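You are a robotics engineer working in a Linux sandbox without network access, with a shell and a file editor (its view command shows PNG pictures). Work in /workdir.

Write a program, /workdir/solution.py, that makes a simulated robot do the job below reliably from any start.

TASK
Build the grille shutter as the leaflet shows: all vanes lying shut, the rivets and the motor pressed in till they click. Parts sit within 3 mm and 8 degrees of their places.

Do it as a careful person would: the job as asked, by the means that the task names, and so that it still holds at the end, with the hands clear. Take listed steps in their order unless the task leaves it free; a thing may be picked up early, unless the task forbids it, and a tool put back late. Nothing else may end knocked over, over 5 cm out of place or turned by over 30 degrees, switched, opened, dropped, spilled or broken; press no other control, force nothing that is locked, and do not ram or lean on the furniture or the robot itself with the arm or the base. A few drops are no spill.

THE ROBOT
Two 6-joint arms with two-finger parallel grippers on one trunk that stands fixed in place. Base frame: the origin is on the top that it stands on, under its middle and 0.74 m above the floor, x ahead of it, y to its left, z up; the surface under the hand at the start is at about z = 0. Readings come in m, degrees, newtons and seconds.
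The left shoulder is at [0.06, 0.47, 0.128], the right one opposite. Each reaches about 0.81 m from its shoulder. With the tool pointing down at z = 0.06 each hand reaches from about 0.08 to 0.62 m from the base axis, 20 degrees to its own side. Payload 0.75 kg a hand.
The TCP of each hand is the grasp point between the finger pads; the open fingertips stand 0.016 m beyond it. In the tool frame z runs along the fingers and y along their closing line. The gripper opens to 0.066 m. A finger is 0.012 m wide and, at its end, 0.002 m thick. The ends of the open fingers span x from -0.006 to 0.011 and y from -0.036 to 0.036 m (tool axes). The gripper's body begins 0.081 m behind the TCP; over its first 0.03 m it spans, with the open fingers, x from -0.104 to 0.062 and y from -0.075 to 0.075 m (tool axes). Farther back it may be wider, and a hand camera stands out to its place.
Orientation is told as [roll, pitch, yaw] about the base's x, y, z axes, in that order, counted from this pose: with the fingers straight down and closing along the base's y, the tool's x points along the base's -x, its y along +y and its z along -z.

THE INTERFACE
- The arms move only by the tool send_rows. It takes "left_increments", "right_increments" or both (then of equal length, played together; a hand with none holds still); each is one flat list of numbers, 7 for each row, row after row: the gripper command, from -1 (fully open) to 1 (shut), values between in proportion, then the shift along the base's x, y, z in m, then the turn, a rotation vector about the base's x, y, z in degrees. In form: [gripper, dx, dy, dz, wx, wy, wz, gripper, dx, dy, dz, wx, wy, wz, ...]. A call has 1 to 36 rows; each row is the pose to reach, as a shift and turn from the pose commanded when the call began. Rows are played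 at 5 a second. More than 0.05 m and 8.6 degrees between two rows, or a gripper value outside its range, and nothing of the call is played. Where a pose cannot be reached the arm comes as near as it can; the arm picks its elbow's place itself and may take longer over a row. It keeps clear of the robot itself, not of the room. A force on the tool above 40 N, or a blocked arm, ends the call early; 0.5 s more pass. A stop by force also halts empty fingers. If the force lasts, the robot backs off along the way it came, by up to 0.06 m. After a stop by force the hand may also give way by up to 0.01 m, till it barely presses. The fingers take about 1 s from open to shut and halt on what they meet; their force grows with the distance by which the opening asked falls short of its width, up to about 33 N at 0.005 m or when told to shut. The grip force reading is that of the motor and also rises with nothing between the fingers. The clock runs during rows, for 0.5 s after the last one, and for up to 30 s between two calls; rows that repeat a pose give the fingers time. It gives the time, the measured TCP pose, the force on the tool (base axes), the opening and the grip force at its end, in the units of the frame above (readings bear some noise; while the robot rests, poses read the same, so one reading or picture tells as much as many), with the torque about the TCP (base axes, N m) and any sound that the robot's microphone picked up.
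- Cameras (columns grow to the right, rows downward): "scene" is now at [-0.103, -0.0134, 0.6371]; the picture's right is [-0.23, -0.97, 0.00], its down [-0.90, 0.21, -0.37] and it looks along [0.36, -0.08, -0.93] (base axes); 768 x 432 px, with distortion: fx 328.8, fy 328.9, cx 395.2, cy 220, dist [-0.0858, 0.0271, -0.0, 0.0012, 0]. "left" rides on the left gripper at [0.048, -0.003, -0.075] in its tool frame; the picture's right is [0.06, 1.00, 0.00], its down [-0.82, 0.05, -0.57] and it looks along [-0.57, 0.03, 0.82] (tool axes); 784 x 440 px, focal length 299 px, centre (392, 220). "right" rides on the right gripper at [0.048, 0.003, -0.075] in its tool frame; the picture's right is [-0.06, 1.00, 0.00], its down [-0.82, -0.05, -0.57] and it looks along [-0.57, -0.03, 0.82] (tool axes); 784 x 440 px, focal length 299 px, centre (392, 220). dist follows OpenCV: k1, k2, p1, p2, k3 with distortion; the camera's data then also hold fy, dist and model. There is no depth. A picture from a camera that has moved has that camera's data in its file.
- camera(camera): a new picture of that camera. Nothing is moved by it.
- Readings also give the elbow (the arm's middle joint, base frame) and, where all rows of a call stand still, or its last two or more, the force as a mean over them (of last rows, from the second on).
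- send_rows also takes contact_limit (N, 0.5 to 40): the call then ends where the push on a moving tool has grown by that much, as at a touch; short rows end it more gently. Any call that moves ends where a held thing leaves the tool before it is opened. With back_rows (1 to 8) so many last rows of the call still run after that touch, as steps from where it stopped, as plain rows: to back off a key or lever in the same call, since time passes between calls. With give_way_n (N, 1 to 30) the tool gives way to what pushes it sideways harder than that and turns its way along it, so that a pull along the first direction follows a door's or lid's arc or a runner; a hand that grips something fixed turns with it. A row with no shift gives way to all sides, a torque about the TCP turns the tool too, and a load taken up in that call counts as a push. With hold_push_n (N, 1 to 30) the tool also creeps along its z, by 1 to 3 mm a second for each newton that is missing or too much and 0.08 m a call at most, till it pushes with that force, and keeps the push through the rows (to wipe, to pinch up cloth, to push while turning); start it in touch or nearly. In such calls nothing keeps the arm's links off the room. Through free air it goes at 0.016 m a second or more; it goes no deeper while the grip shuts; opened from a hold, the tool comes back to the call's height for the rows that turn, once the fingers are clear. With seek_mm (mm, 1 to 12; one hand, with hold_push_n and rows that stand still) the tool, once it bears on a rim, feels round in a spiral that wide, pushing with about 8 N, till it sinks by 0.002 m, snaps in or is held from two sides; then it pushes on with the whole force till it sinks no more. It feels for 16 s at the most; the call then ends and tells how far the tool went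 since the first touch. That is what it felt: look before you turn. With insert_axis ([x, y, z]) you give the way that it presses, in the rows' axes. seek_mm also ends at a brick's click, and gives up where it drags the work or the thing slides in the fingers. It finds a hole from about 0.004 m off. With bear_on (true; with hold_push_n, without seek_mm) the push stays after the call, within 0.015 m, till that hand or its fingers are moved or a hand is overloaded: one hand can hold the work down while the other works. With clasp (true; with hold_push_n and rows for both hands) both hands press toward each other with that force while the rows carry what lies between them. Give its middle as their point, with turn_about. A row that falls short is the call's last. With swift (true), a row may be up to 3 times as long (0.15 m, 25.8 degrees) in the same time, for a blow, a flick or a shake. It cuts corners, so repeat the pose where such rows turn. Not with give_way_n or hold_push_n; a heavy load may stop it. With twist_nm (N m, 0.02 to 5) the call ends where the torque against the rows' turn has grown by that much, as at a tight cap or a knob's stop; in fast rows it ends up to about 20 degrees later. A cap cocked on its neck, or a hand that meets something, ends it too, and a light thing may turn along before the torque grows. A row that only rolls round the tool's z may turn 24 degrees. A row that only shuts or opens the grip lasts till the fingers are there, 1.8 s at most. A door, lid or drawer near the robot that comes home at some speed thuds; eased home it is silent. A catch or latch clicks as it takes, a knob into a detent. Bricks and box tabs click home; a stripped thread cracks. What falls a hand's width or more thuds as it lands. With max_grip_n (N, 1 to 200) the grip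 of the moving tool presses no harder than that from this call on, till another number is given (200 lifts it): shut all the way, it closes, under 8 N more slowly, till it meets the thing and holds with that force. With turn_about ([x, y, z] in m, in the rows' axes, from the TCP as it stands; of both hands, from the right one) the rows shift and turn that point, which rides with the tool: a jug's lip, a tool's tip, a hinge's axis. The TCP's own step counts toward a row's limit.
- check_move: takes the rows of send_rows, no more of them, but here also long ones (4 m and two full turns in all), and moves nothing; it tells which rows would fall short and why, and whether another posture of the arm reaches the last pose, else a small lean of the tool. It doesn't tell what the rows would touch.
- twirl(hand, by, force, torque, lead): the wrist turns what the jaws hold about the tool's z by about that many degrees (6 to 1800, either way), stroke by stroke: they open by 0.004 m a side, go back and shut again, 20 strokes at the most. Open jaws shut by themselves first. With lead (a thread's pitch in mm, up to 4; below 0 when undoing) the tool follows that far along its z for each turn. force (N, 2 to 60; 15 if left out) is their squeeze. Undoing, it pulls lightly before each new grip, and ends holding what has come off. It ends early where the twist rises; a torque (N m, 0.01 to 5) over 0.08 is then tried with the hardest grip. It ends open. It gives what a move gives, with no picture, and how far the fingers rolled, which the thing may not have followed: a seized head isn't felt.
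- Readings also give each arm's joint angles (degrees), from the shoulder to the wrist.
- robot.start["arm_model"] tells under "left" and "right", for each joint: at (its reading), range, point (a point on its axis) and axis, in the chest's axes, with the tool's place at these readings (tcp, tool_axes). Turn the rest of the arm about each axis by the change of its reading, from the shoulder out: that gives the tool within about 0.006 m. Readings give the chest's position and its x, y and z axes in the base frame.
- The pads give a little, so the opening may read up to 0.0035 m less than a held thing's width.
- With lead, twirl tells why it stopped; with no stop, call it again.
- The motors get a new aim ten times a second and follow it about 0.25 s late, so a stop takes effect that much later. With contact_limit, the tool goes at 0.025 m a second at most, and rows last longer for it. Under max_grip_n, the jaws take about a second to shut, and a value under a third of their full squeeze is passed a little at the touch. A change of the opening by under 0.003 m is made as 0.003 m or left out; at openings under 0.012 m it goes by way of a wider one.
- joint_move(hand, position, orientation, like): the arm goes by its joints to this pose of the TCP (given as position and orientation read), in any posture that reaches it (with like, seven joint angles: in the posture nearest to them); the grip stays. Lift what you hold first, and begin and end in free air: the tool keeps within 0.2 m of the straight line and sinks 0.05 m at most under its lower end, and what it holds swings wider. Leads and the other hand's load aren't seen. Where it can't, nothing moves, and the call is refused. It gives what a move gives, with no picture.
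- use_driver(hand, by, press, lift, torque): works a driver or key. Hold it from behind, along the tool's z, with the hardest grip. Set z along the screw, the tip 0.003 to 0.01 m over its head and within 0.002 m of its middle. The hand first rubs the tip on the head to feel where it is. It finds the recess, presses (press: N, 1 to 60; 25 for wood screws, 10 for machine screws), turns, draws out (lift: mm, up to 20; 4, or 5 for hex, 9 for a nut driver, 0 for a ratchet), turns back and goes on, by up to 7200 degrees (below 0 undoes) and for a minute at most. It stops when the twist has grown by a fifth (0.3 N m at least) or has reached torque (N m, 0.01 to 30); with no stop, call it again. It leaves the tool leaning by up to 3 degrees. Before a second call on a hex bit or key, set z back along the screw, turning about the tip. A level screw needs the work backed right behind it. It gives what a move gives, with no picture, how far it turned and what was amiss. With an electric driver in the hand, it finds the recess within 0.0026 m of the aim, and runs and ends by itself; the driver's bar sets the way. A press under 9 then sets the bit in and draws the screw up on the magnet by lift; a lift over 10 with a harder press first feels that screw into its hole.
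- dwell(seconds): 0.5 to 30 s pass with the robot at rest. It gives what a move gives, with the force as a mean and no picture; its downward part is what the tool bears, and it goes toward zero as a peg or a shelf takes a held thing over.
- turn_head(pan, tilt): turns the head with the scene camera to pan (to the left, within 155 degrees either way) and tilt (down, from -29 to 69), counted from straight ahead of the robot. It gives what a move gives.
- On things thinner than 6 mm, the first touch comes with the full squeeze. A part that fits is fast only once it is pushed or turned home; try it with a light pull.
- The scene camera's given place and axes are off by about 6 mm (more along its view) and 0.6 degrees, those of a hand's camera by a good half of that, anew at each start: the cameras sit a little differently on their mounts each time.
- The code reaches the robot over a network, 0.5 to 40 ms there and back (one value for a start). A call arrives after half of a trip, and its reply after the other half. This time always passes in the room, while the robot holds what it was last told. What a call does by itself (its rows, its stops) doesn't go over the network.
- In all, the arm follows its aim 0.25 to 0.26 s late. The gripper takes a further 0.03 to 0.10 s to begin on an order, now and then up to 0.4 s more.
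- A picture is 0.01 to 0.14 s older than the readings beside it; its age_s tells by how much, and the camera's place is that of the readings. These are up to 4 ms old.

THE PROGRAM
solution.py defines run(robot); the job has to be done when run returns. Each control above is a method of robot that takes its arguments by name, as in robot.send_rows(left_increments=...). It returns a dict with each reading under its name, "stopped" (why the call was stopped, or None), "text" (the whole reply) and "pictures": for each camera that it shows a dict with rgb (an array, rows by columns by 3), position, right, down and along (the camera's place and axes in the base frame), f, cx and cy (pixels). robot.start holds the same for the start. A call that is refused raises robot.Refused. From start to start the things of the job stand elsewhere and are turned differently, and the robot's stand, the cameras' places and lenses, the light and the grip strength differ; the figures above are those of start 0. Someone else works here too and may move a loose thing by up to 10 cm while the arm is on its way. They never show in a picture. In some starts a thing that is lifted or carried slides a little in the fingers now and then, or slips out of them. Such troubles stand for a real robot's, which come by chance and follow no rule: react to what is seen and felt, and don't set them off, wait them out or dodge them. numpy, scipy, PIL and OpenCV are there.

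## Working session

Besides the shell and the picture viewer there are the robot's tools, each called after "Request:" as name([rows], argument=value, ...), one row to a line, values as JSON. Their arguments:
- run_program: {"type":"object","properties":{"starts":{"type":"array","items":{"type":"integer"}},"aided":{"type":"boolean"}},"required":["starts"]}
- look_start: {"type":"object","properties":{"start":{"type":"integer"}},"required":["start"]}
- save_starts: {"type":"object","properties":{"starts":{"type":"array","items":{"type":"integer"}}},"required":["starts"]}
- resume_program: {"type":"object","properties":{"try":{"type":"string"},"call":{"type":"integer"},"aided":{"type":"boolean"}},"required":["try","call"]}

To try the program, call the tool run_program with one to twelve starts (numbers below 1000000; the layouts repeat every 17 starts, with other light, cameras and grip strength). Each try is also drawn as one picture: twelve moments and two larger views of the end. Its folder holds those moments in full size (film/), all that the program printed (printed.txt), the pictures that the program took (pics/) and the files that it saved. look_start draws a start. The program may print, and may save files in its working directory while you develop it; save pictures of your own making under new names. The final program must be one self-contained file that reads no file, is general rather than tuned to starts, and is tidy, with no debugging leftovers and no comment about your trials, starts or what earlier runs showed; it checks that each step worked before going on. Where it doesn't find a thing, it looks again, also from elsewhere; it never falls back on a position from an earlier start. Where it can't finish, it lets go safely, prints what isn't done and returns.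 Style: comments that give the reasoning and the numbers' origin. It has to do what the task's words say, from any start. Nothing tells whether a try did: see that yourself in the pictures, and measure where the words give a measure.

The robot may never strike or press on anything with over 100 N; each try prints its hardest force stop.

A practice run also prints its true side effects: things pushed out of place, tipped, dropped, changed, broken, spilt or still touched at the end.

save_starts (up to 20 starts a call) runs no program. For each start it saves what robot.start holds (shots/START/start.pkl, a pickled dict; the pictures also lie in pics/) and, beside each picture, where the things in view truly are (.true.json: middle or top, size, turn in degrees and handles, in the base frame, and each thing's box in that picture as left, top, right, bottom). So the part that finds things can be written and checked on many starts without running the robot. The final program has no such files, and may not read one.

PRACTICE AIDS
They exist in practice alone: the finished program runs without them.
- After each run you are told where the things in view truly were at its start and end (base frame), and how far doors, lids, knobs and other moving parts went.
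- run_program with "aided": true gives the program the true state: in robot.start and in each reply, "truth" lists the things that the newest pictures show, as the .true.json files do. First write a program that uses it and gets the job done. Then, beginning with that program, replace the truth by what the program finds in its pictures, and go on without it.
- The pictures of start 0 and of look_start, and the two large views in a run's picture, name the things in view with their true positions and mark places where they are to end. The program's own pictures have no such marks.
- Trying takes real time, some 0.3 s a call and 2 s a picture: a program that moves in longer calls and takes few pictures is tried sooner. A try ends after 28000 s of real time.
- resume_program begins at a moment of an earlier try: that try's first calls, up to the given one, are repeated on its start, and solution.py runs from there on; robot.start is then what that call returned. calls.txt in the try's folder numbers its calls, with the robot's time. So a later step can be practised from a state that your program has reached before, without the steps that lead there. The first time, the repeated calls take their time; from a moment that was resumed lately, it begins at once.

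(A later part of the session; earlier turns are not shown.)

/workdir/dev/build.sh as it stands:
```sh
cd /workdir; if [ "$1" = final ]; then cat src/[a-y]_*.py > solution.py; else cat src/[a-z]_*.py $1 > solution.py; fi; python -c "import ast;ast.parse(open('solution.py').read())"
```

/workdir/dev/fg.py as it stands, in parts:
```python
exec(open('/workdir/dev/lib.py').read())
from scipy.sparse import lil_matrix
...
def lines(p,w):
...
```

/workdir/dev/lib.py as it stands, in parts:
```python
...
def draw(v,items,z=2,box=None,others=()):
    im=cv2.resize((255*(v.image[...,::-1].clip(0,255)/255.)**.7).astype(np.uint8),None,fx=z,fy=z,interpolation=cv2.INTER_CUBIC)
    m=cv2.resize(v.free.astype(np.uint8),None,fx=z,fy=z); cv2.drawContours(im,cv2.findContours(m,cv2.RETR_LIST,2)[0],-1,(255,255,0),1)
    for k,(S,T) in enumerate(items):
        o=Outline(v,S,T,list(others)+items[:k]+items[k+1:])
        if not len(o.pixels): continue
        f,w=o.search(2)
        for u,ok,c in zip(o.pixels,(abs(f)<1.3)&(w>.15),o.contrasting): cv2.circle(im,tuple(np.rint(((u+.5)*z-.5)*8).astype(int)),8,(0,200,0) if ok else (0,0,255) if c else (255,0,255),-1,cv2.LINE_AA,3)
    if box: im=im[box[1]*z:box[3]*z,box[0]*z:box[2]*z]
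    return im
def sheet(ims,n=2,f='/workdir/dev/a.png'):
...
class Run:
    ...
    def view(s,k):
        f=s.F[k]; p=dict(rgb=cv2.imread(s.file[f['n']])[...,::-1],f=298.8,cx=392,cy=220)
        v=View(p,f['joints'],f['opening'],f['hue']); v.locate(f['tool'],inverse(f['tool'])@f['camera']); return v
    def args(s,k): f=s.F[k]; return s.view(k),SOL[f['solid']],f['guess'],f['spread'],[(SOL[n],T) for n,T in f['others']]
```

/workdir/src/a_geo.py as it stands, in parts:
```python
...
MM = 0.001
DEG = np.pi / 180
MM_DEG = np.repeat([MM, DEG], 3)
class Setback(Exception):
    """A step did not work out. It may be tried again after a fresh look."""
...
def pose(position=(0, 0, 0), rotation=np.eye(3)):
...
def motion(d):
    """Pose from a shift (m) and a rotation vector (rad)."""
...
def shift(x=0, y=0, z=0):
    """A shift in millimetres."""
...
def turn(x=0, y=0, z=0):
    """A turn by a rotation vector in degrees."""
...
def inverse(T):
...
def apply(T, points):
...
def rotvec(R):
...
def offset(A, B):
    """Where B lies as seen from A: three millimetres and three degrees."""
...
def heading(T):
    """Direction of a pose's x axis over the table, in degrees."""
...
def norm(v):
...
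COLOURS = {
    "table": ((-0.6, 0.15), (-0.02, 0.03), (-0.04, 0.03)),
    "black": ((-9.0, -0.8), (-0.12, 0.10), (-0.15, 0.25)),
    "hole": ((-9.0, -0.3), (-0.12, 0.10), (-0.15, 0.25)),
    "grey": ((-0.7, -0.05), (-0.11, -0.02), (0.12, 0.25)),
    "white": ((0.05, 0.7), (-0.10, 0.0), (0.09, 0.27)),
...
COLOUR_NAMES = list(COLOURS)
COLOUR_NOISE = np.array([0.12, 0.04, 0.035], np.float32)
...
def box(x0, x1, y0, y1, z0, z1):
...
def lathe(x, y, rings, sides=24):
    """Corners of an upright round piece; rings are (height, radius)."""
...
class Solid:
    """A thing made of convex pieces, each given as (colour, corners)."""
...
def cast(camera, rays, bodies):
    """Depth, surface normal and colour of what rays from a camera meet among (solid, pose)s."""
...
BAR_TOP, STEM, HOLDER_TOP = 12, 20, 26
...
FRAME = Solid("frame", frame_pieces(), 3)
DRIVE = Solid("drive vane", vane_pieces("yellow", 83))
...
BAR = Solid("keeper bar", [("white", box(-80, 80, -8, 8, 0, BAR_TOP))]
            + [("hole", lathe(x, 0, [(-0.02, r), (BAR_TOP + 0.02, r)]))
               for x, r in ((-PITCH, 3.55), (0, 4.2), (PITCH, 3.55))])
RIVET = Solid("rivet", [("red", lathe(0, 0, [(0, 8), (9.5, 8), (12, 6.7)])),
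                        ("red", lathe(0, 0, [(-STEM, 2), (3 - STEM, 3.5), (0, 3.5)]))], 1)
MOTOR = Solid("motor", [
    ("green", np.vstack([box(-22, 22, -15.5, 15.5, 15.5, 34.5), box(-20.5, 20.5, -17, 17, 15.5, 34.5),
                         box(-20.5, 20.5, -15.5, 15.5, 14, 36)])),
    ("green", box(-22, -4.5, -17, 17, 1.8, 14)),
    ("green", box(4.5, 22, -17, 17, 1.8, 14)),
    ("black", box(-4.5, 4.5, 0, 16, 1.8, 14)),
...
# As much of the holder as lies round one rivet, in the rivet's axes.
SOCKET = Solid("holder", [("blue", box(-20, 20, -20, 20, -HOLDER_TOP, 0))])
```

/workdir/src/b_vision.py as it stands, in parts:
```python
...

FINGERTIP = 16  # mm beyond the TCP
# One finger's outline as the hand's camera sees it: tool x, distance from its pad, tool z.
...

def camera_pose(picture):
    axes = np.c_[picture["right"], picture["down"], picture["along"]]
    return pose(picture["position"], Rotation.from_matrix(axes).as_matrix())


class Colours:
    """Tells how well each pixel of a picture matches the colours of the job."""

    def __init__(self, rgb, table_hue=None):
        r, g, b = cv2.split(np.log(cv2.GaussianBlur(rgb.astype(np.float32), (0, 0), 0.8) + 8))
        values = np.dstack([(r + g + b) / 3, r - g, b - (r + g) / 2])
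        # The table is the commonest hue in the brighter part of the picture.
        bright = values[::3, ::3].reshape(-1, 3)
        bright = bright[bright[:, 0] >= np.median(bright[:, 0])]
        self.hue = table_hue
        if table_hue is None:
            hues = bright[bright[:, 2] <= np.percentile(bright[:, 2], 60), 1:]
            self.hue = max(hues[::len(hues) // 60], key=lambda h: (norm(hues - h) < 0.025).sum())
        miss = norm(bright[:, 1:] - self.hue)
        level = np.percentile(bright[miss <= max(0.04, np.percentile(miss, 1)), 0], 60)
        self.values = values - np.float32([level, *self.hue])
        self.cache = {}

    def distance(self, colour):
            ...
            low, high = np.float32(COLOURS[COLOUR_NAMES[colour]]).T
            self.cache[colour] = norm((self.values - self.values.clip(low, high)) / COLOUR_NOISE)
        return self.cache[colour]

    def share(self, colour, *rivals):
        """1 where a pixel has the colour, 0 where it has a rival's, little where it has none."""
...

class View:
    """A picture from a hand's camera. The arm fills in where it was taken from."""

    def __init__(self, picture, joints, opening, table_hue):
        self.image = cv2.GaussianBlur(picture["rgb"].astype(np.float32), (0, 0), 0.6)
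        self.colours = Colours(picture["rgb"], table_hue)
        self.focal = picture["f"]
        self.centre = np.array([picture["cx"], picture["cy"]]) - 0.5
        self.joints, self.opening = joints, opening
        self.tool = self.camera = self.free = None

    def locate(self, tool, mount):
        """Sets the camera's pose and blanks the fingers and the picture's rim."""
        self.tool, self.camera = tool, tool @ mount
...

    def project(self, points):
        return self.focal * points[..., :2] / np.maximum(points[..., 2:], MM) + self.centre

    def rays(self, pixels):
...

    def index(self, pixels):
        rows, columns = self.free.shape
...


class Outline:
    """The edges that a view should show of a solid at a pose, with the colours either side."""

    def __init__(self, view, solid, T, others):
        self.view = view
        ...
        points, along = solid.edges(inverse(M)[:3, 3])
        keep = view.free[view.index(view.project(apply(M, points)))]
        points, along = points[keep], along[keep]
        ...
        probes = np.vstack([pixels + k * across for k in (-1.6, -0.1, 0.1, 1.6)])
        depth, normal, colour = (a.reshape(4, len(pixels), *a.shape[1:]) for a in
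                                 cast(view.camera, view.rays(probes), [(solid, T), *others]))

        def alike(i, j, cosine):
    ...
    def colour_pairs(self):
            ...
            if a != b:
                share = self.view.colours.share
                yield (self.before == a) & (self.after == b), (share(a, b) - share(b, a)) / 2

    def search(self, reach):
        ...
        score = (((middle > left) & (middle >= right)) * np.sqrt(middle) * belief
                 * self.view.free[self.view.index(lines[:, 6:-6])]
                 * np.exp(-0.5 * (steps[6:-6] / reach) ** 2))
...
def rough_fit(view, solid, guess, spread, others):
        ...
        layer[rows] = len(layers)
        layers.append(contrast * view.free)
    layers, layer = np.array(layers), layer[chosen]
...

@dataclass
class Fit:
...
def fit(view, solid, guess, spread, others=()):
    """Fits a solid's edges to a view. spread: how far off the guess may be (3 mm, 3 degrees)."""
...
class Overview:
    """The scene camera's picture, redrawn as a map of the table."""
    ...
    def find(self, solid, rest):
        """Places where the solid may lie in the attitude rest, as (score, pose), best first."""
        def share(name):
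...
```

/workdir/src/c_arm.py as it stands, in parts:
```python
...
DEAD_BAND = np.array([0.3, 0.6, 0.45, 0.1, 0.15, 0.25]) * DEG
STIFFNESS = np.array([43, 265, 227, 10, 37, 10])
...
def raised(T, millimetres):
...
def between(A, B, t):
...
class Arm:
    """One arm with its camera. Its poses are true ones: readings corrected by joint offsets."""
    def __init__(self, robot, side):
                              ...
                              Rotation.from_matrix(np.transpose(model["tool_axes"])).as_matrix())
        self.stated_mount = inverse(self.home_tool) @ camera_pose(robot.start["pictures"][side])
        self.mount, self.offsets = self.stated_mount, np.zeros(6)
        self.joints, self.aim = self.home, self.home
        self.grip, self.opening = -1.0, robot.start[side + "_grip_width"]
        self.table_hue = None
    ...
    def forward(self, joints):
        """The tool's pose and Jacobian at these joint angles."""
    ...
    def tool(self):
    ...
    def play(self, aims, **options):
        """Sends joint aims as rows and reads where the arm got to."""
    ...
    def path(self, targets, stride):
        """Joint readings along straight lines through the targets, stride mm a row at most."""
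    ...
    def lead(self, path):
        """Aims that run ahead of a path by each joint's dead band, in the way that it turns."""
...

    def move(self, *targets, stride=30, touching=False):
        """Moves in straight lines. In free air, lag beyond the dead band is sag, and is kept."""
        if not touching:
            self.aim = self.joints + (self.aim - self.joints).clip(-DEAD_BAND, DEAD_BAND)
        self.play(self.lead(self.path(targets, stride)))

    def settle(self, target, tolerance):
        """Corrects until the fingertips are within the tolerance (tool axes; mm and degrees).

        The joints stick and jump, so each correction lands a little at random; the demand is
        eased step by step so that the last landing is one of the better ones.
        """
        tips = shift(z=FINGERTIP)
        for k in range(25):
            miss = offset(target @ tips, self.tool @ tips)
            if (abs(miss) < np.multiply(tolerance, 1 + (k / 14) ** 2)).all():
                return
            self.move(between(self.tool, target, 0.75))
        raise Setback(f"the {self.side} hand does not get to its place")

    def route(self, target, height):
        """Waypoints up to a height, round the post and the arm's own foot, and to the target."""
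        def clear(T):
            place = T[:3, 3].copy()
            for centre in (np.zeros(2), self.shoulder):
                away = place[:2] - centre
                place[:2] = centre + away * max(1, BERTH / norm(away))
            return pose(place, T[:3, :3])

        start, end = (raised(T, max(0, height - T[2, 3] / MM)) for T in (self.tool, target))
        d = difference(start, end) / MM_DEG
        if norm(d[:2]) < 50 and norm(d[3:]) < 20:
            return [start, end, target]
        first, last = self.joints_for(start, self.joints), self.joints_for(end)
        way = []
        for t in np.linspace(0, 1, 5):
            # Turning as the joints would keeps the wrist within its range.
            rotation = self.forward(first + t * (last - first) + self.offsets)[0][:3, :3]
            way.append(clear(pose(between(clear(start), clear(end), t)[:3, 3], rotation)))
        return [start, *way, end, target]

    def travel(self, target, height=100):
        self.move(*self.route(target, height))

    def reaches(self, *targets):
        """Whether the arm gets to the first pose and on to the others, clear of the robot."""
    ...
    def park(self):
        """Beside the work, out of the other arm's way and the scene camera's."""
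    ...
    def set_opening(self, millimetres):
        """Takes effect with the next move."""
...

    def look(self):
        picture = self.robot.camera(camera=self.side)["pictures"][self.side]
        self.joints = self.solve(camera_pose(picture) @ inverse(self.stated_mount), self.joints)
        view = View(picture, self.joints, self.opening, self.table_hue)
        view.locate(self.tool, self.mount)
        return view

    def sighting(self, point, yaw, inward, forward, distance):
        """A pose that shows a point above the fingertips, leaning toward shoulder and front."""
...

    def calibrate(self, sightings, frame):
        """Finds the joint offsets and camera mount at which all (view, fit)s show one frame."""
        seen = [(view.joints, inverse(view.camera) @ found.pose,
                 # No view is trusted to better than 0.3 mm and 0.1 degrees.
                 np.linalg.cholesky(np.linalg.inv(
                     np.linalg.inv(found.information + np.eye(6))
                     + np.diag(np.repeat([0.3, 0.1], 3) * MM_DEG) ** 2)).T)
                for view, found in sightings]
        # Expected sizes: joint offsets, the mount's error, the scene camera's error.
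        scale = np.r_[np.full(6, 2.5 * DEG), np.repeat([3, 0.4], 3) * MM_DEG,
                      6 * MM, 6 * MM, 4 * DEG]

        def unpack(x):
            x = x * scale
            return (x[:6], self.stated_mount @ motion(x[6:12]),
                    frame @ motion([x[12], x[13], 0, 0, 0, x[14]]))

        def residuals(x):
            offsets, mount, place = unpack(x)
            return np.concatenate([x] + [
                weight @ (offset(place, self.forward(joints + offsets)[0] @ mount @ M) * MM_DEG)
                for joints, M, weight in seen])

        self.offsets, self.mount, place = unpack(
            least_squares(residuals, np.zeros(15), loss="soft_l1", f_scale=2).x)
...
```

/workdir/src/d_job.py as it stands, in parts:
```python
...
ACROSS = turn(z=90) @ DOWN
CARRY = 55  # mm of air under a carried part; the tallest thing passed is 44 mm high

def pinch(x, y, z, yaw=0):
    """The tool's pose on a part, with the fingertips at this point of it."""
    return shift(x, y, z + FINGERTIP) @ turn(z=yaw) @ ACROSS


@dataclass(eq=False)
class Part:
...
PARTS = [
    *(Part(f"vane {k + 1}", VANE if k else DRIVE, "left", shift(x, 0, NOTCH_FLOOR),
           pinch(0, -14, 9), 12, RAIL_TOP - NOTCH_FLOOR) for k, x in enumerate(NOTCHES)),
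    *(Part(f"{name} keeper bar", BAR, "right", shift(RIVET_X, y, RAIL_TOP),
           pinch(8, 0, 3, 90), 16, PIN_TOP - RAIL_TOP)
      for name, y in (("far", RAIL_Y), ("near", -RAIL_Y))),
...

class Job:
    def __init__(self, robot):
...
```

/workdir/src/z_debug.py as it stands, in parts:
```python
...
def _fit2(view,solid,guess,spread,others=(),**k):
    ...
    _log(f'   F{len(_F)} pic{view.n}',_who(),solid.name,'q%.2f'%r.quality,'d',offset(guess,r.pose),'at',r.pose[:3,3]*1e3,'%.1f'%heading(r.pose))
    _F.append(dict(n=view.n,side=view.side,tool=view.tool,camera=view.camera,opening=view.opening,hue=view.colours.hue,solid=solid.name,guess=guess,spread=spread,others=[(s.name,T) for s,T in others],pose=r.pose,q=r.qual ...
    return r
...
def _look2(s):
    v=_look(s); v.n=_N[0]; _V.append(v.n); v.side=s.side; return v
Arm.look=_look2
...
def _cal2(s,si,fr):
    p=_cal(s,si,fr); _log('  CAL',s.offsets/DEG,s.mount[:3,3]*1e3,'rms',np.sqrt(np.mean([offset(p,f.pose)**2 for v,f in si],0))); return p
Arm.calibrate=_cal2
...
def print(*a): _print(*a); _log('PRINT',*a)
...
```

```bash
cd /workdir && cp -r src dev/src_v1 && python - <<'E'
import re
def sub(f,a,b,n=1):
    s=open(f).read(); assert s.count(a)>=1,(f,a); open(f,'w').write(s.replace(a,b,n))
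def cut(f,a,b,new):
    s=open(f).read(); i=s.index(a); j=s.index(b,i); open(f,'w').write(s[:i]+new+s[j:])
open('dev/ed.py','w').write('''def sub(f,a,b,n=1):
    f='/workdir/src/'+f; s=open(f).read(); assert s.count(a)>=1,(f,a); open(f,'w').write(s.replace(a,b,n))
def cut(f,a,b,new):
    f='/workdir/src/'+f; s=open(f).read(); i=s.index(a); j=s.index(b,i) if b else len(s); open(f,'w').write(s[:i]+new+s[j:])
A,B,C,D='a_geo.py','b_vision.py','c_arm.py','d_job.py'
''')
exec(open('dev/ed.py').read())
sub(A,"[(-STEM, 2), (3 - STEM, 3.5), (0, 3.5)]","[(-STEM, 1.8), (4 - STEM, 3.5), (0, 3.5)]")
sub(A,'''SOCKET = Solid("holder", [("blue", box(-20, 20, -20, 20, -HOLDER_TOP, 0))])
''','''SOCKET = Solid("holder", [("blue", box(-20, 20, -20, 20, -HOLDER_TOP, 0))])

FINGERTIP, PAD_X = 16, 3.5  # where the middle of the fingers' ends lies in the tool's axes


def finger_pieces(opening):
    """The two wedges of the fingers, then their two knuckles, in the tool's axes."""
    wedge = np.vstack([box(-1.1, 8.7, 0, 2.4, FINGERTIP, FINGERTIP),
                       box(-34, 27.3, 9.1, 40.8, -75, -75)])
    knuckle = lathe(20, -54, [(5, 11.5), (29, 11.5)], 12)[:, [0, 2, 1]]
    return [("black", (corners + (0, opening / 2, 0)) * (1, side, 1))
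            for corners in (wedge, knuckle) for side in (-1, 1)]


OPEN_FINGERS = Solid("fingers", finger_pieces(66)[:2], 1)
''')
cut(B,"FINGERTIP = 16","def camera_pose","")
sub(B,"def __init__(self, rgb, table_hue=None):",'''def __init__(self, rgb, table_hue=None, shade=0.0):
        self.shade = np.float32([shade, 0, 0])''')
sub(B,"            self.cache[colour] = norm((self.values - self.values.clip(low, high)) / COLOUR_NOISE)",
'''            excess = self.values - self.values.clip(low - self.shade, high)
            self.cache[colour] = norm(excess / COLOUR_NOISE)''')
sub(B,'''

class View:''','''
    def contrast(self, a, b):
        """A picture that is higher by about 1 where it has colour a than where it has b."""
        if (a, b) not in self.cache:
            lighter = COLOURS[COLOUR_NAMES[a]][0][1] - COLOURS[COLOUR_NAMES[b]][0][1]
            order = np.sign(lighter) * (abs(lighter) > 0.6)
            self.cache[a, b] = np.float32((self.share(a, b) - self.share(b, a)) / 2
                                          + 0.3 * order * self.values[..., 0])
        return self.cache[a, b]


class View:''')
cut(B,"class View:","    def project",'''class View:
    """A picture from a hand's camera, with the arm's posture and the fingers in front of it."""

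    def __init__(self, picture, joints, tool, mount, opening, table_hue):
        self.image = cv2.GaussianBlur(picture["rgb"].astype(np.float32), (0, 0), 0.6)
        # The hand's own shadow takes up to half of the light.
        self.colours = Colours(picture["rgb"], table_hue, shade=0.6)
        self.focal = picture["f"]
        self.centre = np.array([picture["cx"], picture["cy"]]) - 0.5
        self.joints, self.tool, self.camera = joints, tool, tool @ mount
        self.hand = Solid("hand", finger_pieces(opening / MM), 100)

''')
cut(B,"    def index(self","\n\nclass Outline",'''    def inside(self, pixels):
        return (abs(pixels - self.centre) < self.centre - 3).all(-1)

    def index(self, pixels):
        rows, columns = self.image.shape[:2]
        return ((pixels[..., 1] + 0.5).clip(0, rows - 1).astype(int),
                (pixels[..., 0] + 0.5).clip(0, columns - 1).astype(int))
''')
sub(B,"keep = view.free[view.index(view.project(apply(M, points)))]","keep = view.inside(view.project(apply(M, points)))")
sub(B,'''        depth, normal, colour = (a.reshape(4, len(pixels), *a.shape[1:]) for a in
                                 cast(view.camera, view.rays(probes), [(solid, T), *others]))
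''','''        bodies = [(solid, T), *others] + [(view.hand, view.tool)] * (solid is not OPEN_FINGERS)
        depth, normal, colour = (a.reshape(4, len(pixels), *a.shape[1:])
                                 for a in cast(view.camera, view.rays(probes), bodies))
''')
sub(B,'''                share = self.view.colours.share
                yield (self.before == a) & (self.after == b), (share(a, b) - share(b, a)) / 2
''','''                yield (self.before == a) & (self.after == b), self.view.colours.contrast(a, b)
''')
sub(B,"* self.view.free[self.view.index(lines[:, 6:-6])]","* self.view.inside(lines[:, 6:-6])")
sub(B,"layers.append(contrast * view.free)","layers.append(contrast)")
E
python - <<'E'
s=open('/workdir/dev/lib.py').read()
s=s.replace("    m=cv2.resize(v.free.astype(np.uint8),None,fx=z,fy=z); cv2.drawContours(im,cv2.findContours(m,cv2.RETR_LIST,2)[0],-1,(255,255,0),1)\n",
"""    if 'hand' in sys.argv:
        for P in v.hand.pieces: cv2.polylines(im,[cv2.convexHull(((v.project(apply(inverse(v.camera)@v.tool,P))+.5)*z).astype(np.int32))],True,(255,255,0),1)
""")
s=s.replace("v=View(p,f['joints'],f['opening'],f['hue']); v.locate(f['tool'],inverse(f['tool'])@f['camera']); return v","return View(p,f['joints'],f['tool'],inverse(f['tool'])@f['camera'],f['opening'],f['hue'])")
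open('/workdir/dev/lib.py','w').write(s)
E
cat > dev/s1.py <<'E'
exec(open('/workdir/dev/lib.py').read())
sys.argv.append('hand')
r=Run('013_start0'); ims=[]
for k in range(16):
    v=r.view(k); f=fit(v,OPEN_FINGERS,v.tool,(4,4,6,.3,.3,.3)); m=inverse(f.pose)@v.camera; print(k,'%.2f'%f.quality,m[:3,3]*1e3,rotvec(m[:3,:3])/DEG)
    if k in (3,15): ims.append(draw(v,[(OPEN_FINGERS,f.pose)],1))
for k in (18,34):
    v,S,g,sp,o=r.args(k); v.tool=v.camera@inverse(m); f=fit(v,S,g,sp,o); print(f.quality,offset(g,f.pose),(inverse(v.tool)@f.pose)[:3,3]*1e3); ims.append(draw(v,[(S,f.pose)],1))
sheet(ims)
E
python dev/s1.py
```

```text
0 0.94 [ 49.58  -3.77 -73.11] [-27.94 -26.24  83.59]
1 0.81 [ 49.6   -3.82 -73.16] [-27.96 -26.23  83.57]
2 0.77 [ 49.95  -3.5  -73.  ] [-27.97 -26.62  83.45]
3 0.68 [ 49.62  -3.67 -73.19] [-27.91 -26.3   83.6 ]
4 0.71 [ 49.65  -3.68 -73.14] [-27.98 -26.33  83.62]
5 0.94 [ 49.56  -3.8  -73.14] [-27.94 -26.21  83.59]
6 0.81 [ 49.54  -3.75 -73.23] [-27.92 -26.2   83.63]
7 0.82 [ 49.59  -3.77 -73.17] [-27.96 -26.23  83.61]
8 0.84 [ 47.1    5.98 -71.94] [-26.66 -28.38  90.17]
9 0.81 [ 47.1    6.   -71.93] [-26.66 -28.39  90.18]
10 0.85 [ 47.23   5.9  -71.82] [-26.8  -28.41  90.19]
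11 0.65 [ 47.15   5.84 -71.98] [-26.74 -28.34  90.13]
12 0.83 [ 47.09   5.94 -72.  ] [-26.66 -28.37  90.14]
13 0.89 [ 47.07   5.88 -71.98] [-26.66 -28.31  90.14]
14 0.76 [ 47.07   5.89 -71.98] [-26.66 -28.34  90.12]
15 0.86 [ 47.06   5.86 -71.99] [-26.67 -28.3   90.13]
0.9347826086956522 [ 0.02  0.9  -1.63 -0.93  0.   -0.  ] [ 0.2  -0.13 18.82]
0.8990384615384616 [ 0.08  0.15  0.63  0.06  0.07 -0.08] [ 0.34  0.07 31.83]
```

View /workdir/dev/a.png

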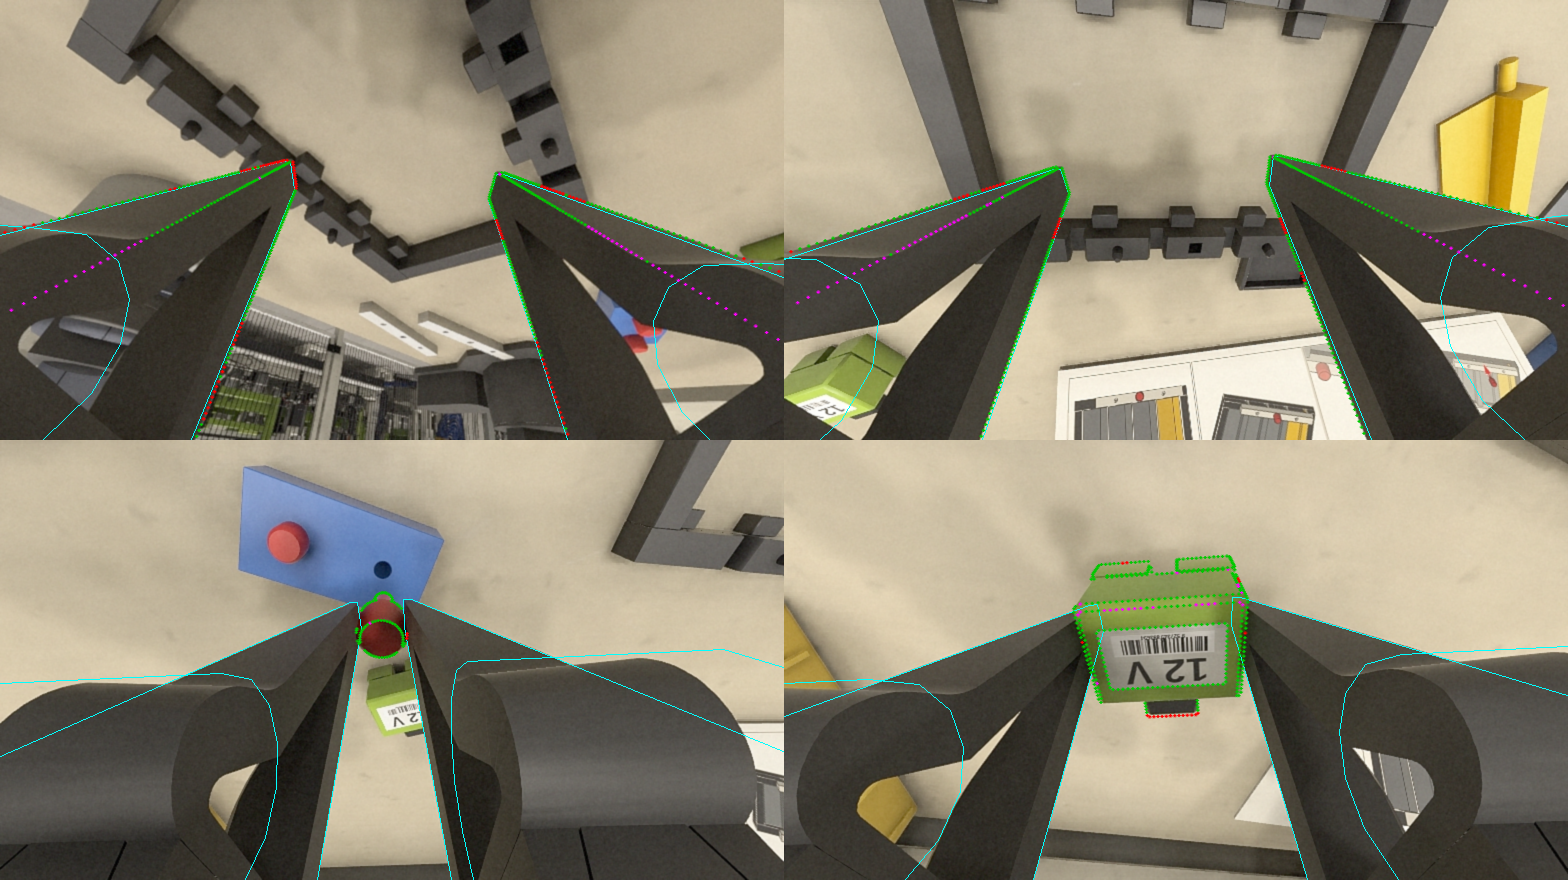

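```bash
cd /workdir && python - <<'E'
exec(open('dev/ed.py').read())
sub(A,"knuckle = lathe(20, -54, [(5, 11.5), (29, 11.5)], 12)","knuckle = lathe(20, -54, [(7, 11.5), (26, 11.5)], 12)")
sub(C,'''        self.stated_mount = inverse(self.home_tool) @ camera_pose(robot.start["pictures"][side])
        self.mount, self.offsets = self.stated_mount, np.zeros(6)
        self.joints, self.aim = self.home, self.home
''','''        self.mount = inverse(self.home_tool) @ camera_pose(robot.start["pictures"][side])
        self.offsets = np.zeros(6)
        self.joints, self.aim, self.sag = self.home, self.home, np.zeros(6)
''')
cut(C,"    def move(self","    def route",'''    def move(self, *targets, stride=30, touching=False):
        """Moves in straight lines. In free air, lag beyond the dead band is sag, and is kept."""
        if not touching:
            aim = self.joints + (self.aim - self.joints).clip(-DEAD_BAND, DEAD_BAND)
            self.aim, self.sag = aim, self.sag + self.aim - aim
        self.play(self.lead(self.path(targets, stride)))

    def rest(self):
        """Waits until the arm has stopped swaying."""
        for _ in range(4):
            before = self.tool
            self.play([self.aim])
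            if norm(offset(before, self.tool)[:3]) < 0.7:
                break

    def settle(self, target, tolerance):
        """Corrects until the fingertips are within the tolerance (tool axes; mm and degrees).

        The joints stick and jump, so each correction lands a little at random; the demand is
        eased step by step so that the last landing is one of the better ones.
        """
        tips, sag = shift(z=FINGERTIP), self.sag

        def error(joints):
            return offset(target @ tips, self.forward(joints + self.offsets)[0] @ tips) / tolerance

        for k in range(25):
            miss, allowed = error(self.joints), 1 + (k / 14) ** 2
            if abs(miss).max() < allowed:
                return
            if norm(self.forward(self.joints)[1][:3] @ (self.sag - sag)) > 12 * MM:
                break
            # The wrist's joints have the least friction, so they do the fine work if they can.
            J = np.transpose([error(self.joints + 1e-4 * e) - miss for e in np.eye(6)[3:]]) / 1e-4
            step = np.linalg.lstsq(J, -miss, rcond=None)[0]
            if abs(miss + J @ step).max() < 0.85 * allowed:
                self.play([self.aim + np.r_[0, 0, 0, 0.7 * step]])
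            else:
                self.move(between(self.tool, target, 0.7))
        raise Setback(f"the {self.side} hand does not get to its place")

    def lower(self, target, stride=4):
        """Sinks gently to a pose, pushing a few newtons at most; returns the mm still missing."""
        for _ in range(2):
            self.move(target, stride=stride)
            missing = (self.tool[2, 3] - target[2, 3]) / MM
            if not 1.2 < missing < 5:
                break
        return missing

    def lift(self, millimetres):
        """Takes any push off and draws the hand back along its fingers."""
        target = self.tool @ shift(z=-millimetres)
        self.move(target, stride=8, touching=True)
        if self.tool[2, 3] < target[2, 3] - 4 * MM:
            self.move(target, stride=8)

    def press(self, floor):
        """Pushes down ever harder, without slipping below a height; tells if something clicked.

        Each joint's aim leads by just the torque that the push needs of it, so the soft arm
        pushes straight. Push fits take up to 24 N.
        """
        start, per_newton = self.aim, -self.forward(self.joints)[1][2] / STIFFNESS
        for force in (6, 12, 18, 24, 29, 33):
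            self.play([start + per_newton * (force - k) for k in (3, 1.5, 0)])
            if "click" in self.reply["text"] or self.tool[2, 3] < floor:
                break
        clicked = "click" in self.reply["text"]
        self.play([(self.aim + self.joints) / 2, self.joints])
        return clicked

''')
sub(C,'''        self.move(*self.route(target, height))
''','''        self.move(*self.route(target, height))
        self.rest()
''')
cut(C,"    def look(self","    def sighting",'''    def look(self):
        picture = self.robot.camera(camera=self.side)["pictures"][self.side]
        return View(picture, self.joints, self.tool, self.mount, self.opening, self.table_hue)

''')
cut(C,"    def calibrate(self",None,'''    def calibrate(self, sightings, frame):
        """Finds the joint offsets at which all (view, fit)s show one frame; returns its pose."""
        seen = [(view.joints, self.mount @ inverse(view.camera) @ found.pose,
                 # No view is trusted to better than 0.3 mm and 0.1 degrees.
                 np.linalg.cholesky(np.linalg.inv(
                     np.linalg.inv(found.information + np.eye(6))
                     + np.diag(np.repeat([0.3, 0.1], 3) * MM_DEG) ** 2)).T)
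                for view, found in sightings]

        def unpack(x):
            """In units of the expected errors of the joints and of the scene camera."""
            return x[:6] * 2.5 * DEG, frame @ shift(*6 * x[6:8]) @ turn(z=4 * x[8])

        def residuals(x):
            offsets, place = unpack(x)
            return np.concatenate([x] + [
                weight @ (offset(place, self.forward(joints + offsets)[0] @ M) * MM_DEG)
                for joints, M, weight in seen])

        self.offsets, place = unpack(
            least_squares(residuals, np.zeros(9), loss="soft_l1", f_scale=2).x)
        return place

''')
cut(D,"def pinch","@dataclass",'''def pinch(x, y, z, yaw=0):
    """The tool's pose on a part, with the middle of the fingers' ends at this point of it."""
    return shift(x, y, z) @ turn(z=yaw) @ ACROSS @ shift(-PAD_X, 0, -FINGERTIP)


''')
sub(D,"pinch(0, -14, 9)","pinch(0, -16, 9)")
cut(D,"class Job",None,'''FOUND = 0.55  # fits of a thing that is there score 0.7 to 1, fits of nothing below 0.35


def with_holder(part, T):
    return [(SOCKET, T)] if part.solid is RIVET else []


def limited(part, spread):
    """A rivet's turn about its stem can't be seen, so it is held fixed."""
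    return np.r_[spread[:5], 0.01 if part.solid is RIVET else spread[5]]


class Job:
    def __init__(self, robot):
        self.robot = robot
        self.arms = {side: Arm(robot, side) for side in ("left", "right")}
        self.frame = None
        self.fitted = []

    def assembly(self):
        return [(FRAME, self.frame)] + [(part.solid, self.frame @ part.seat) for part in self.fitted]

    def survey(self, solid):
        for arm in self.arms.values():
            arm.park()
        rest = shift(z=HOLDER_TOP if solid is RIVET else 0)
        picture = self.robot.camera(camera="scene")["pictures"]["scene"]
        found = Overview(picture, 0.8 * apply(rest, solid.corners)[:, 2].max()).find(solid, rest)
        return [T for _, T in found
                if not any(part.solid is solid and norm(offset(self.frame @ part.seat, T)[:2]) < 35
                           for part in self.fitted)]

    def calibrate(self, arm):
        rough = self.frame = self.survey(FRAME)[0]
        sightings, stated, mounts = [], arm.mount, []
        for spec in ((90, 10, 0, 0.28), (90, 35, 0, 0.30), (170, 25, 0, 0.22), (135, 10, 15, 0.16),
                     (45, 15, 30, 0.2), (0, 25, 10, 0.27), (0, 35, 0, 0.17), (0, 8, 0, 0.16)):
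            target = arm.sighting(self.frame[:3, 3], *spec)
            if not arm.reaches(target):
                continue
            arm.travel(target, 0)
            view = arm.look()
            fingers = fit(view, OPEN_FINGERS, view.camera @ inverse(stated), (4, 4, 6, .3, .3, .3))
            if fingers.quality > FOUND:
                mounts.append(offset(stated, inverse(fingers.pose) @ view.camera))
                arm.mount = stated @ motion(np.median(mounts, axis=0) * MM_DEG)
            found = fit(view, FRAME, self.frame, (18, 18, 12, 3, 3, 5))
            if found.quality > 0.6:
                sightings.append((view, found))
                self.frame = arm.calibrate(sightings, rough)
        arm.table_hue = np.median([view.colours.hue for view, _ in sightings], axis=0)

    def locate(self, part, arm):
        for T in self.survey(part.solid)[:3]:
            if part.solid is BAR and T[1, 0] > 0:
                T = T @ turn(z=180)
            if part.solid in (RIVET, MOTOR):
                T = T @ turn(z=-90 - heading(T))
            if not arm.reaches(raised(T @ part.grip, 70), T @ part.grip):
                continue
            arm.set_opening(66)
            arm.travel(raised(T @ part.grip, 70))
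            view = arm.look()
            found = max((fit(view, part.solid, T @ turn(z=a), limited(part, (12, 12, 2, 1, 1, 10)),
                             with_holder(part, T))
                         for a in (range(0, 360, 45) if part.solid is MOTOR else [0])),
                        key=lambda f: f.quality)
            if found.quality > FOUND:
                return found.pose
        raise Setback("it is nowhere to be seen")

    def fetch(self, part, arm):
        T = self.locate(part, arm)
        arm.set_opening(part.width + 20)
        depth = (part.solid.corners[:, 2].max() - part.grip[2, 3]) / MM + FINGERTIP
        arm.move(raised(T @ part.grip, depth + 12))
        arm.settle(raised(T @ part.grip, depth + 8), (2, 2, 3, 1, 1, 1))
        found = fit(arm.look(), part.solid, T, limited(part, (3, 3, 1.5, .5, .5, 2)),
                    with_holder(part, T))
        if found.quality < FOUND:
            raise Setback("it is no longer where it lay")
        T = found.pose
        arm.move(raised(T @ part.grip, 1), stride=8)
        arm.settle(T @ part.grip, (.8, .8, .9, .6, .6, .8))
        arm.fingers(0)
        held = inverse(arm.tool) @ T
        self.check_grip(part, arm)
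        arm.lift(CARRY)
        return self.in_hand(part, arm, arm.look(), shift(y=-held[1, 3] / MM) @ held)

    def check_grip(self, part, arm):
        if not -4 < arm.opening / MM - part.width < 1:
            raise Setback("it is not between the fingers")

    def in_hand(self, part, arm, view, held):
        self.check_grip(part, arm)
        axes = abs(held[:3, :3].T)
        for slide, swing in ((1, 1), (4, 6), (8, 15)):
            spread = np.r_[axes @ (slide, 0.5, slide), axes @ (1, swing, 1)]
            found = fit(view, part.solid, view.tool @ held, limited(part, spread), self.assembly())
            if found.quality > 0.7:
                break
        if found.quality < FOUND:
            raise Setback("it sits askew in the fingers")
        return inverse(view.tool) @ found.pose

    def place(self, part, arm, held):
        def target(height):
            return raised(self.frame @ part.seat @ inverse(held), height)

        def measure(spread):
            view = arm.look()
            others = self.assembly()[1:] + [(part.solid, view.tool @ held)]
            found = fit(view, FRAME, self.frame, spread, others)
            if found.quality < FOUND:
                raise Setback("the frame is not where it was")
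            self.frame = found.pose
            return self.in_hand(part, arm, view, held)

        arm.travel(target(part.entry + 22), arm.tool[2, 3] / MM)
        held = measure((5, 5, 2, .4, .4, 2))
        for _ in range(4):
            arm.settle(target(part.entry + 5), (2, 2, 2, 1, 1, 1))
            held = measure((2, 2, 1, .2, .2, 1))
            arm.settle(target(part.entry + 3), (.4, .6, 1.5, .6, .6, .35))
            if part.pressed:
                if arm.lower(target(part.entry - 7)) < 4 and arm.lower(target(2)) < 3.5:
                    print("click", arm.press(target(-3)[2, 3]))
                    held = measure((2, 2, 1, .2, .2, 1))
                    break
            else:
                arm.lower(target(2.5 if part.solid is DRIVE else 1))
                held = measure((2, 2, 1, .2, .2, 1))
                miss = offset(self.frame @ part.seat, arm.tool @ held)
                if (abs(miss) < (2, 2, 4.5, 2.5, 2.5, 2)).all():
                    break
            arm.lift(part.entry + 6 - (arm.tool[2, 3] - target(0)[2, 3]) / MM)
        else:
            raise Setback("it does not go in")
        arm.fingers(part.width + 8)
        arm.lift(25)
        arm.set_opening(66)
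        arm.move(raised(arm.tool, 20))
        arm.rest()
        view = arm.look()
        self.fitted.append(part)
        self.frame = fit(view, FRAME, self.frame, (3, 3, 1, .3, .3, 1), self.assembly()[1:]).pose
        found = fit(view, part.solid, self.frame @ part.seat, limited(part, (2, 2, 3, 2, 2, 2)),
                    self.assembly()[:-1])
        print(part.name, offset(self.frame @ part.seat, found.pose).round(1))


def run(robot):
    job = Job(robot)
    robot.turn_head(pan=0, tilt=68)
    for side, arm in job.arms.items():
        job.calibrate(arm)
        for part in PARTS:
            if part.side == side:
                for _ in range(3):
                    try:
                        job.place(part, arm, job.fetch(part, arm))
                        break
                    except Setback as why:
                        print(part.name, why)
                        if arm.grip > 0.9 and arm.opening > 0.004:
                            return
                        arm.lift(30)
                else:
                    return
''')
s=open('src/z_debug.py').read()
s=s.replace("opening=view.opening,","opening=view.opening,").replace("v.side=s.side;","v.side=s.side; v.opening=s.opening;")
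s=s.replace("[offset(p,f.pose)**2 for v,f in si]","[offset(p,s.forward(v.joints+s.offsets)[0]@s.mount@inverse(v.camera)@f.pose)**2 for v,f in si]")
open('src/z_debug.py','w').write(s)
E
sh dev/build.sh
```

```text
(no output)
```

Request:
run_program(starts=[0,1,3,12])

```text
start 0: the program ran to its end; ended at 149 s after 134 calls; force stops 0; side effects: sh vane3 is still touched; picture: runs/014_start0/film.png
truly, at the start (base frame, m): shutter frame middle [0.198, -0.048, 0.015], turned -98.0 degrees; drive vane middle [0.232, 0.151, 0.009], turned -62.0 degrees; shutter vane middle [0.253, 0.254, 0.009], turned -95.0 degrees; shutter vane middle [0.057, 0.142, 0.009], turned -77.0 degrees; shutter vane middle [0.06, 0.241, 0.009], turned -112.0 degrees; keeper bar middle [0.057, -0.314, 0.006], turned -84.0 degrees; keeper bar middle [-0.001, -0.259, 0.006], turned -102.0 degrees; push rivet middle [0.227, -0.286, 0.022], turned -112.0 degrees; push rivet middle [0.211, -0.327, 0.022], turned -112.0 degrees; shutter motor middle [0.32, -0.275, 0.018], turned -75.0 degrees; leaflet middle [0.472, 0.051, 0.133], turned -93.0 degrees; rivet holder middle [0.219, -0.306, 0.013], turned -112.0 degrees; parts bin middle [0.49, 0.45, 0.063], turned -93.0 degrees
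truly, at the end (base frame, m): shutter frame middle [0.197, -0.041, 0.015], turned -99.0 degrees; drive vane middle [0.193, 0.024, 0.02], turned -99.0 degrees; shutter vane middle [0.253, 0.254, 0.009], turned -95.0 degrees; shutter vane middle [0.181, -0.018, 0.02], turned -99.0 degrees; shutter vane middle [0.173, -0.059, 0.03], turned -98.0 degrees; keeper bar middle [0.057, -0.314, 0.006], turned -84.0 degrees; keeper bar middle [-0.001, -0.259, 0.006], turned -102.0 degrees; push rivet middle [0.227, -0.286, 0.022], turned -112.0 degrees; push rivet middle [0.211, -0.327, 0.022], turned -112.0 degrees; shutter motor middle [0.32, -0.275, 0.018], turned -75.0 degrees; rivet holder middle [0.219, -0.306, 0.013], turned -112.0 degrees; leaflet middle [0.472, 0.051, 0.133], turned -93.0 degrees; parts bin middle [0.49, -0.55, 0.063], turned -87.0 degrees
vane 1 [ 0.3 -1.1  1.3 -0.2  0.5 -0. ]
vane 2 [ 0.1  0.3  0.3  0.3 -0.4 -0. ]
vane 3 the left hand does not get to its place
calls 134 cpu 12

start 1: the program ran to its end; ended at 148 s after 135 calls; force stops 0; side effects: sh vane3 is still touched; picture: runs/014_start1/film.png
truly, at the start (base frame, m): shutter frame middle [0.218, -0.047, 0.015], turned -104.0 degrees; drive vane middle [0.273, 0.145, 0.009], turned -96.0 degrees; shutter vane middle [0.271, 0.232, 0.009], turned -85.0 degrees; shutter vane middle [0.04, 0.138, 0.009], turned -98.0 degrees; shutter vane middle [0.048, 0.24, 0.009], turned -69.0 degrees; keeper bar middle [0.078, -0.176, 0.006], turned -92.0 degrees; keeper bar middle [0.138, -0.303, 0.006], turned -92.0 degrees; push rivet middle [0.198, -0.281, 0.022], turned -85.0 degrees; push rivet middle [0.202, -0.325, 0.022], turned -85.0 degrees; shutter motor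 middle [0.336, -0.25, 0.018], turned -104.0 degrees; leaflet middle [0.484, 0.012, 0.133], turned -85.0 degrees; rivet holder middle [0.2, -0.303, 0.013], turned -85.0 degrees; parts bin middle [0.49, -0.55, 0.063], turned -87.0 degrees; parts bin middle [0.49, 0.45, 0.063], turned -93.0 degrees
truly, at the end (base frame, m): shutter frame middle [0.218, -0.045, 0.015], turned -104.0 degrees; drive vane middle [0.22, 0.021, 0.02], turned -104.0 degrees; shutter vane middle [0.271, 0.232, 0.009], turned -85.0 degrees; shutter vane middle [0.204, -0.021, 0.02], turned -104.0 degrees; shutter vane middle [0.193, -0.062, 0.028], turned -104.0 degrees; keeper bar middle [0.078, -0.176, 0.006], turned -92.0 degrees; keeper bar middle [0.138, -0.303, 0.006], turned -92.0 degrees; push rivet middle [0.198, -0.281, 0.022], turned -85.0 degrees; push rivet middle [0.202, -0.325, 0.022], turned -85.0 degrees; shutter motor middle [0.336, -0.25, 0.018], turned -104.0 degrees; rivet holder middle [0.2, -0.303, 0.013], turned -85.0 degrees; leaflet middle [0.484, 0.012, 0.133], turned -85.0 degrees; parts bin middle [0.49, -0.55, 0.063], turned -87.0 degrees
vane 1 [ 0.2 -1.   0.2  0.3 -0.8  0.2]
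vane 2 [ 0.4  0.6  0.4 -0.2 -0.9 -0.1]
vane 3 the left hand does not get to its place
calls 135 cpu 13

start 3: the program ran to its end; ended at 188 s after 180 calls; force stops 0; side effects: sh vane3 is still touched; picture: runs/014_start3/film.png
truly, at the start (base frame, m): shutter frame middle [0.222, -0.038, 0.015], turned -112.0 degrees; drive vane middle [0.234, 0.138, 0.009], turned -96.0 degrees; shutter vane middle [0.303, 0.228, 0.009], turned -84.0 degrees; shutter vane middle [0.023, 0.153, 0.009], turned -87.0 degrees; shutter vane middle [0.124, 0.274, 0.009], turned -123.0 degrees; keeper bar middle [0.013, -0.241, 0.006], turned -116.0 degrees; keeper bar middle [0.138, -0.28, 0.006], turned -83.0 degrees; push rivet middle [0.207, -0.277, 0.022], turned -74.0 degrees; push rivet middle [0.218, -0.32, 0.022], turned -74.0 degrees; shutter motor middle [0.286, -0.239, 0.018], turned -92.0 degrees; leaflet middle [0.47, -0.078, 0.133], turned -93.0 degrees; rivet holder middle [0.213, -0.298, 0.013], turned -74.0 degrees; parts bin middle [0.49, 0.45, 0.063], turned -93.0 degrees
truly, at the end (base frame, m): shutter frame middle [0.222, -0.036, 0.015], turned -113.0 degrees; drive vane middle [0.234, 0.028, 0.02], turned -113.0 degrees; shutter vane middle [0.21, -0.01, 0.02], turned -113.0 degrees; shutter vane middle [0.194, -0.051, 0.02], turned -113.0 degrees; shutter vane middle [0.177, -0.091, 0.03], turned -113.0 degrees; keeper bar middle [0.013, -0.241, 0.006], turned -116.0 degrees; keeper bar middle [0.138, -0.28, 0.006], turned -83.0 degrees; push rivet middle [0.207, -0.277, 0.022], turned -74.0 degrees; push rivet middle [0.218, -0.32, 0.022], turned -74.0 degrees; shutter motor middle [0.286, -0.239, 0.018], turned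 -92.0 degrees; rivet holder middle [0.213, -0.298, 0.013], turned -74.0 degrees; leaflet middle [0.47, -0.078, 0.133], turned -93.0 degrees; parts bin middle [0.49, -0.55, 0.063], turned -87.0 degrees
vane 1 [ 0.1 -0.9  0.4  0.1 -0.3  0.1]
vane 2 [-0.2 -0.7  0.3  0.1 -0.3 -0. ]
vane 3 [ 0.1 -0.1  0.7 -0.2 -0.2 -0.1]
vane 4 the left hand does not get to its place
calls 180 cpu 16

start 12: the program ran to its end; ended at 206 s after 189 calls; force stops 0; side effects: none; picture: runs/014_start12/film.png
truly, at the start (base frame, m): shutter frame middle [0.189, -0.02, 0.015], turned -92.0 degrees; drive vane middle [0.229, 0.153, 0.009], turned -88.0 degrees; shutter vane middle [0.267, 0.27, 0.009], turned -109.0 degrees; shutter vane middle [0.024, 0.137, 0.009], turned -94.0 degrees; shutter vane middle [0.085, 0.255, 0.009], turned -62.0 degrees; keeper bar middle [0.043, -0.224, 0.006], turned -103.0 degrees; keeper bar middle [0.127, -0.227, 0.006], turned -93.0 degrees; push rivet middle [0.227, -0.231, 0.022], turned -105.0 degrees; push rivet middle [0.216, -0.273, 0.022], turned -105.0 degrees; shutter motor middle [0.303, -0.286, 0.018], turned -69.0 degrees; leaflet middle [0.475, -0.1, 0.133], turned -97.0 degrees; rivet holder middle [0.221, -0.252, 0.013], turned -105.0 degrees; parts bin middle [0.49, 0.45, 0.063], turned -93.0 degrees
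truly, at the end (base frame, m): shutter frame middle [0.189, -0.018, 0.015], turned -92.0 degrees; drive vane middle [0.177, 0.047, 0.02], turned -92.0 degrees; shutter vane middle [0.169, -0.042, 0.02], turned -91.0 degrees; shutter vane middle [0.171, 0.003, 0.02], turned -91.0 degrees; shutter vane middle [0.127, 0.319, 0.009], turned -62.0 degrees; keeper bar middle [0.043, -0.224, 0.006], turned -103.0 degrees; keeper bar middle [0.127, -0.227, 0.006], turned -93.0 degrees; push rivet middle [0.227, -0.231, 0.022], turned -105.0 degrees; push rivet middle [0.216, -0.273, 0.022], turned -105.0 degrees; shutter motor middle [0.303, -0.286, 0.018], turned -69.0 degrees; rivet holder middle [0.221, -0.252, 0.013], turned -105.0 degrees; parts bin middle [0.49, -0.55, 0.063], turned -87.0 degrees; leaflet middle [0.475, -0.1, 0.133], turned -97.0 degrees
vane 1 [-0.2 -0.  -0.4 -0.1 -1.  -0. ]
vane 2 it is no longer where it lay
vane 2 [-0.1  0.7  0.3  0.2 -0.5  0.2]
vane 3 [ 0.3  0.5 -0.3  0.  -0.5  0. ]
vane 4 it is nowhere to be seen
vane 4 it is nowhere to be seen
vane 4 it is nowhere to be seen
calls 189 cpu 18
```

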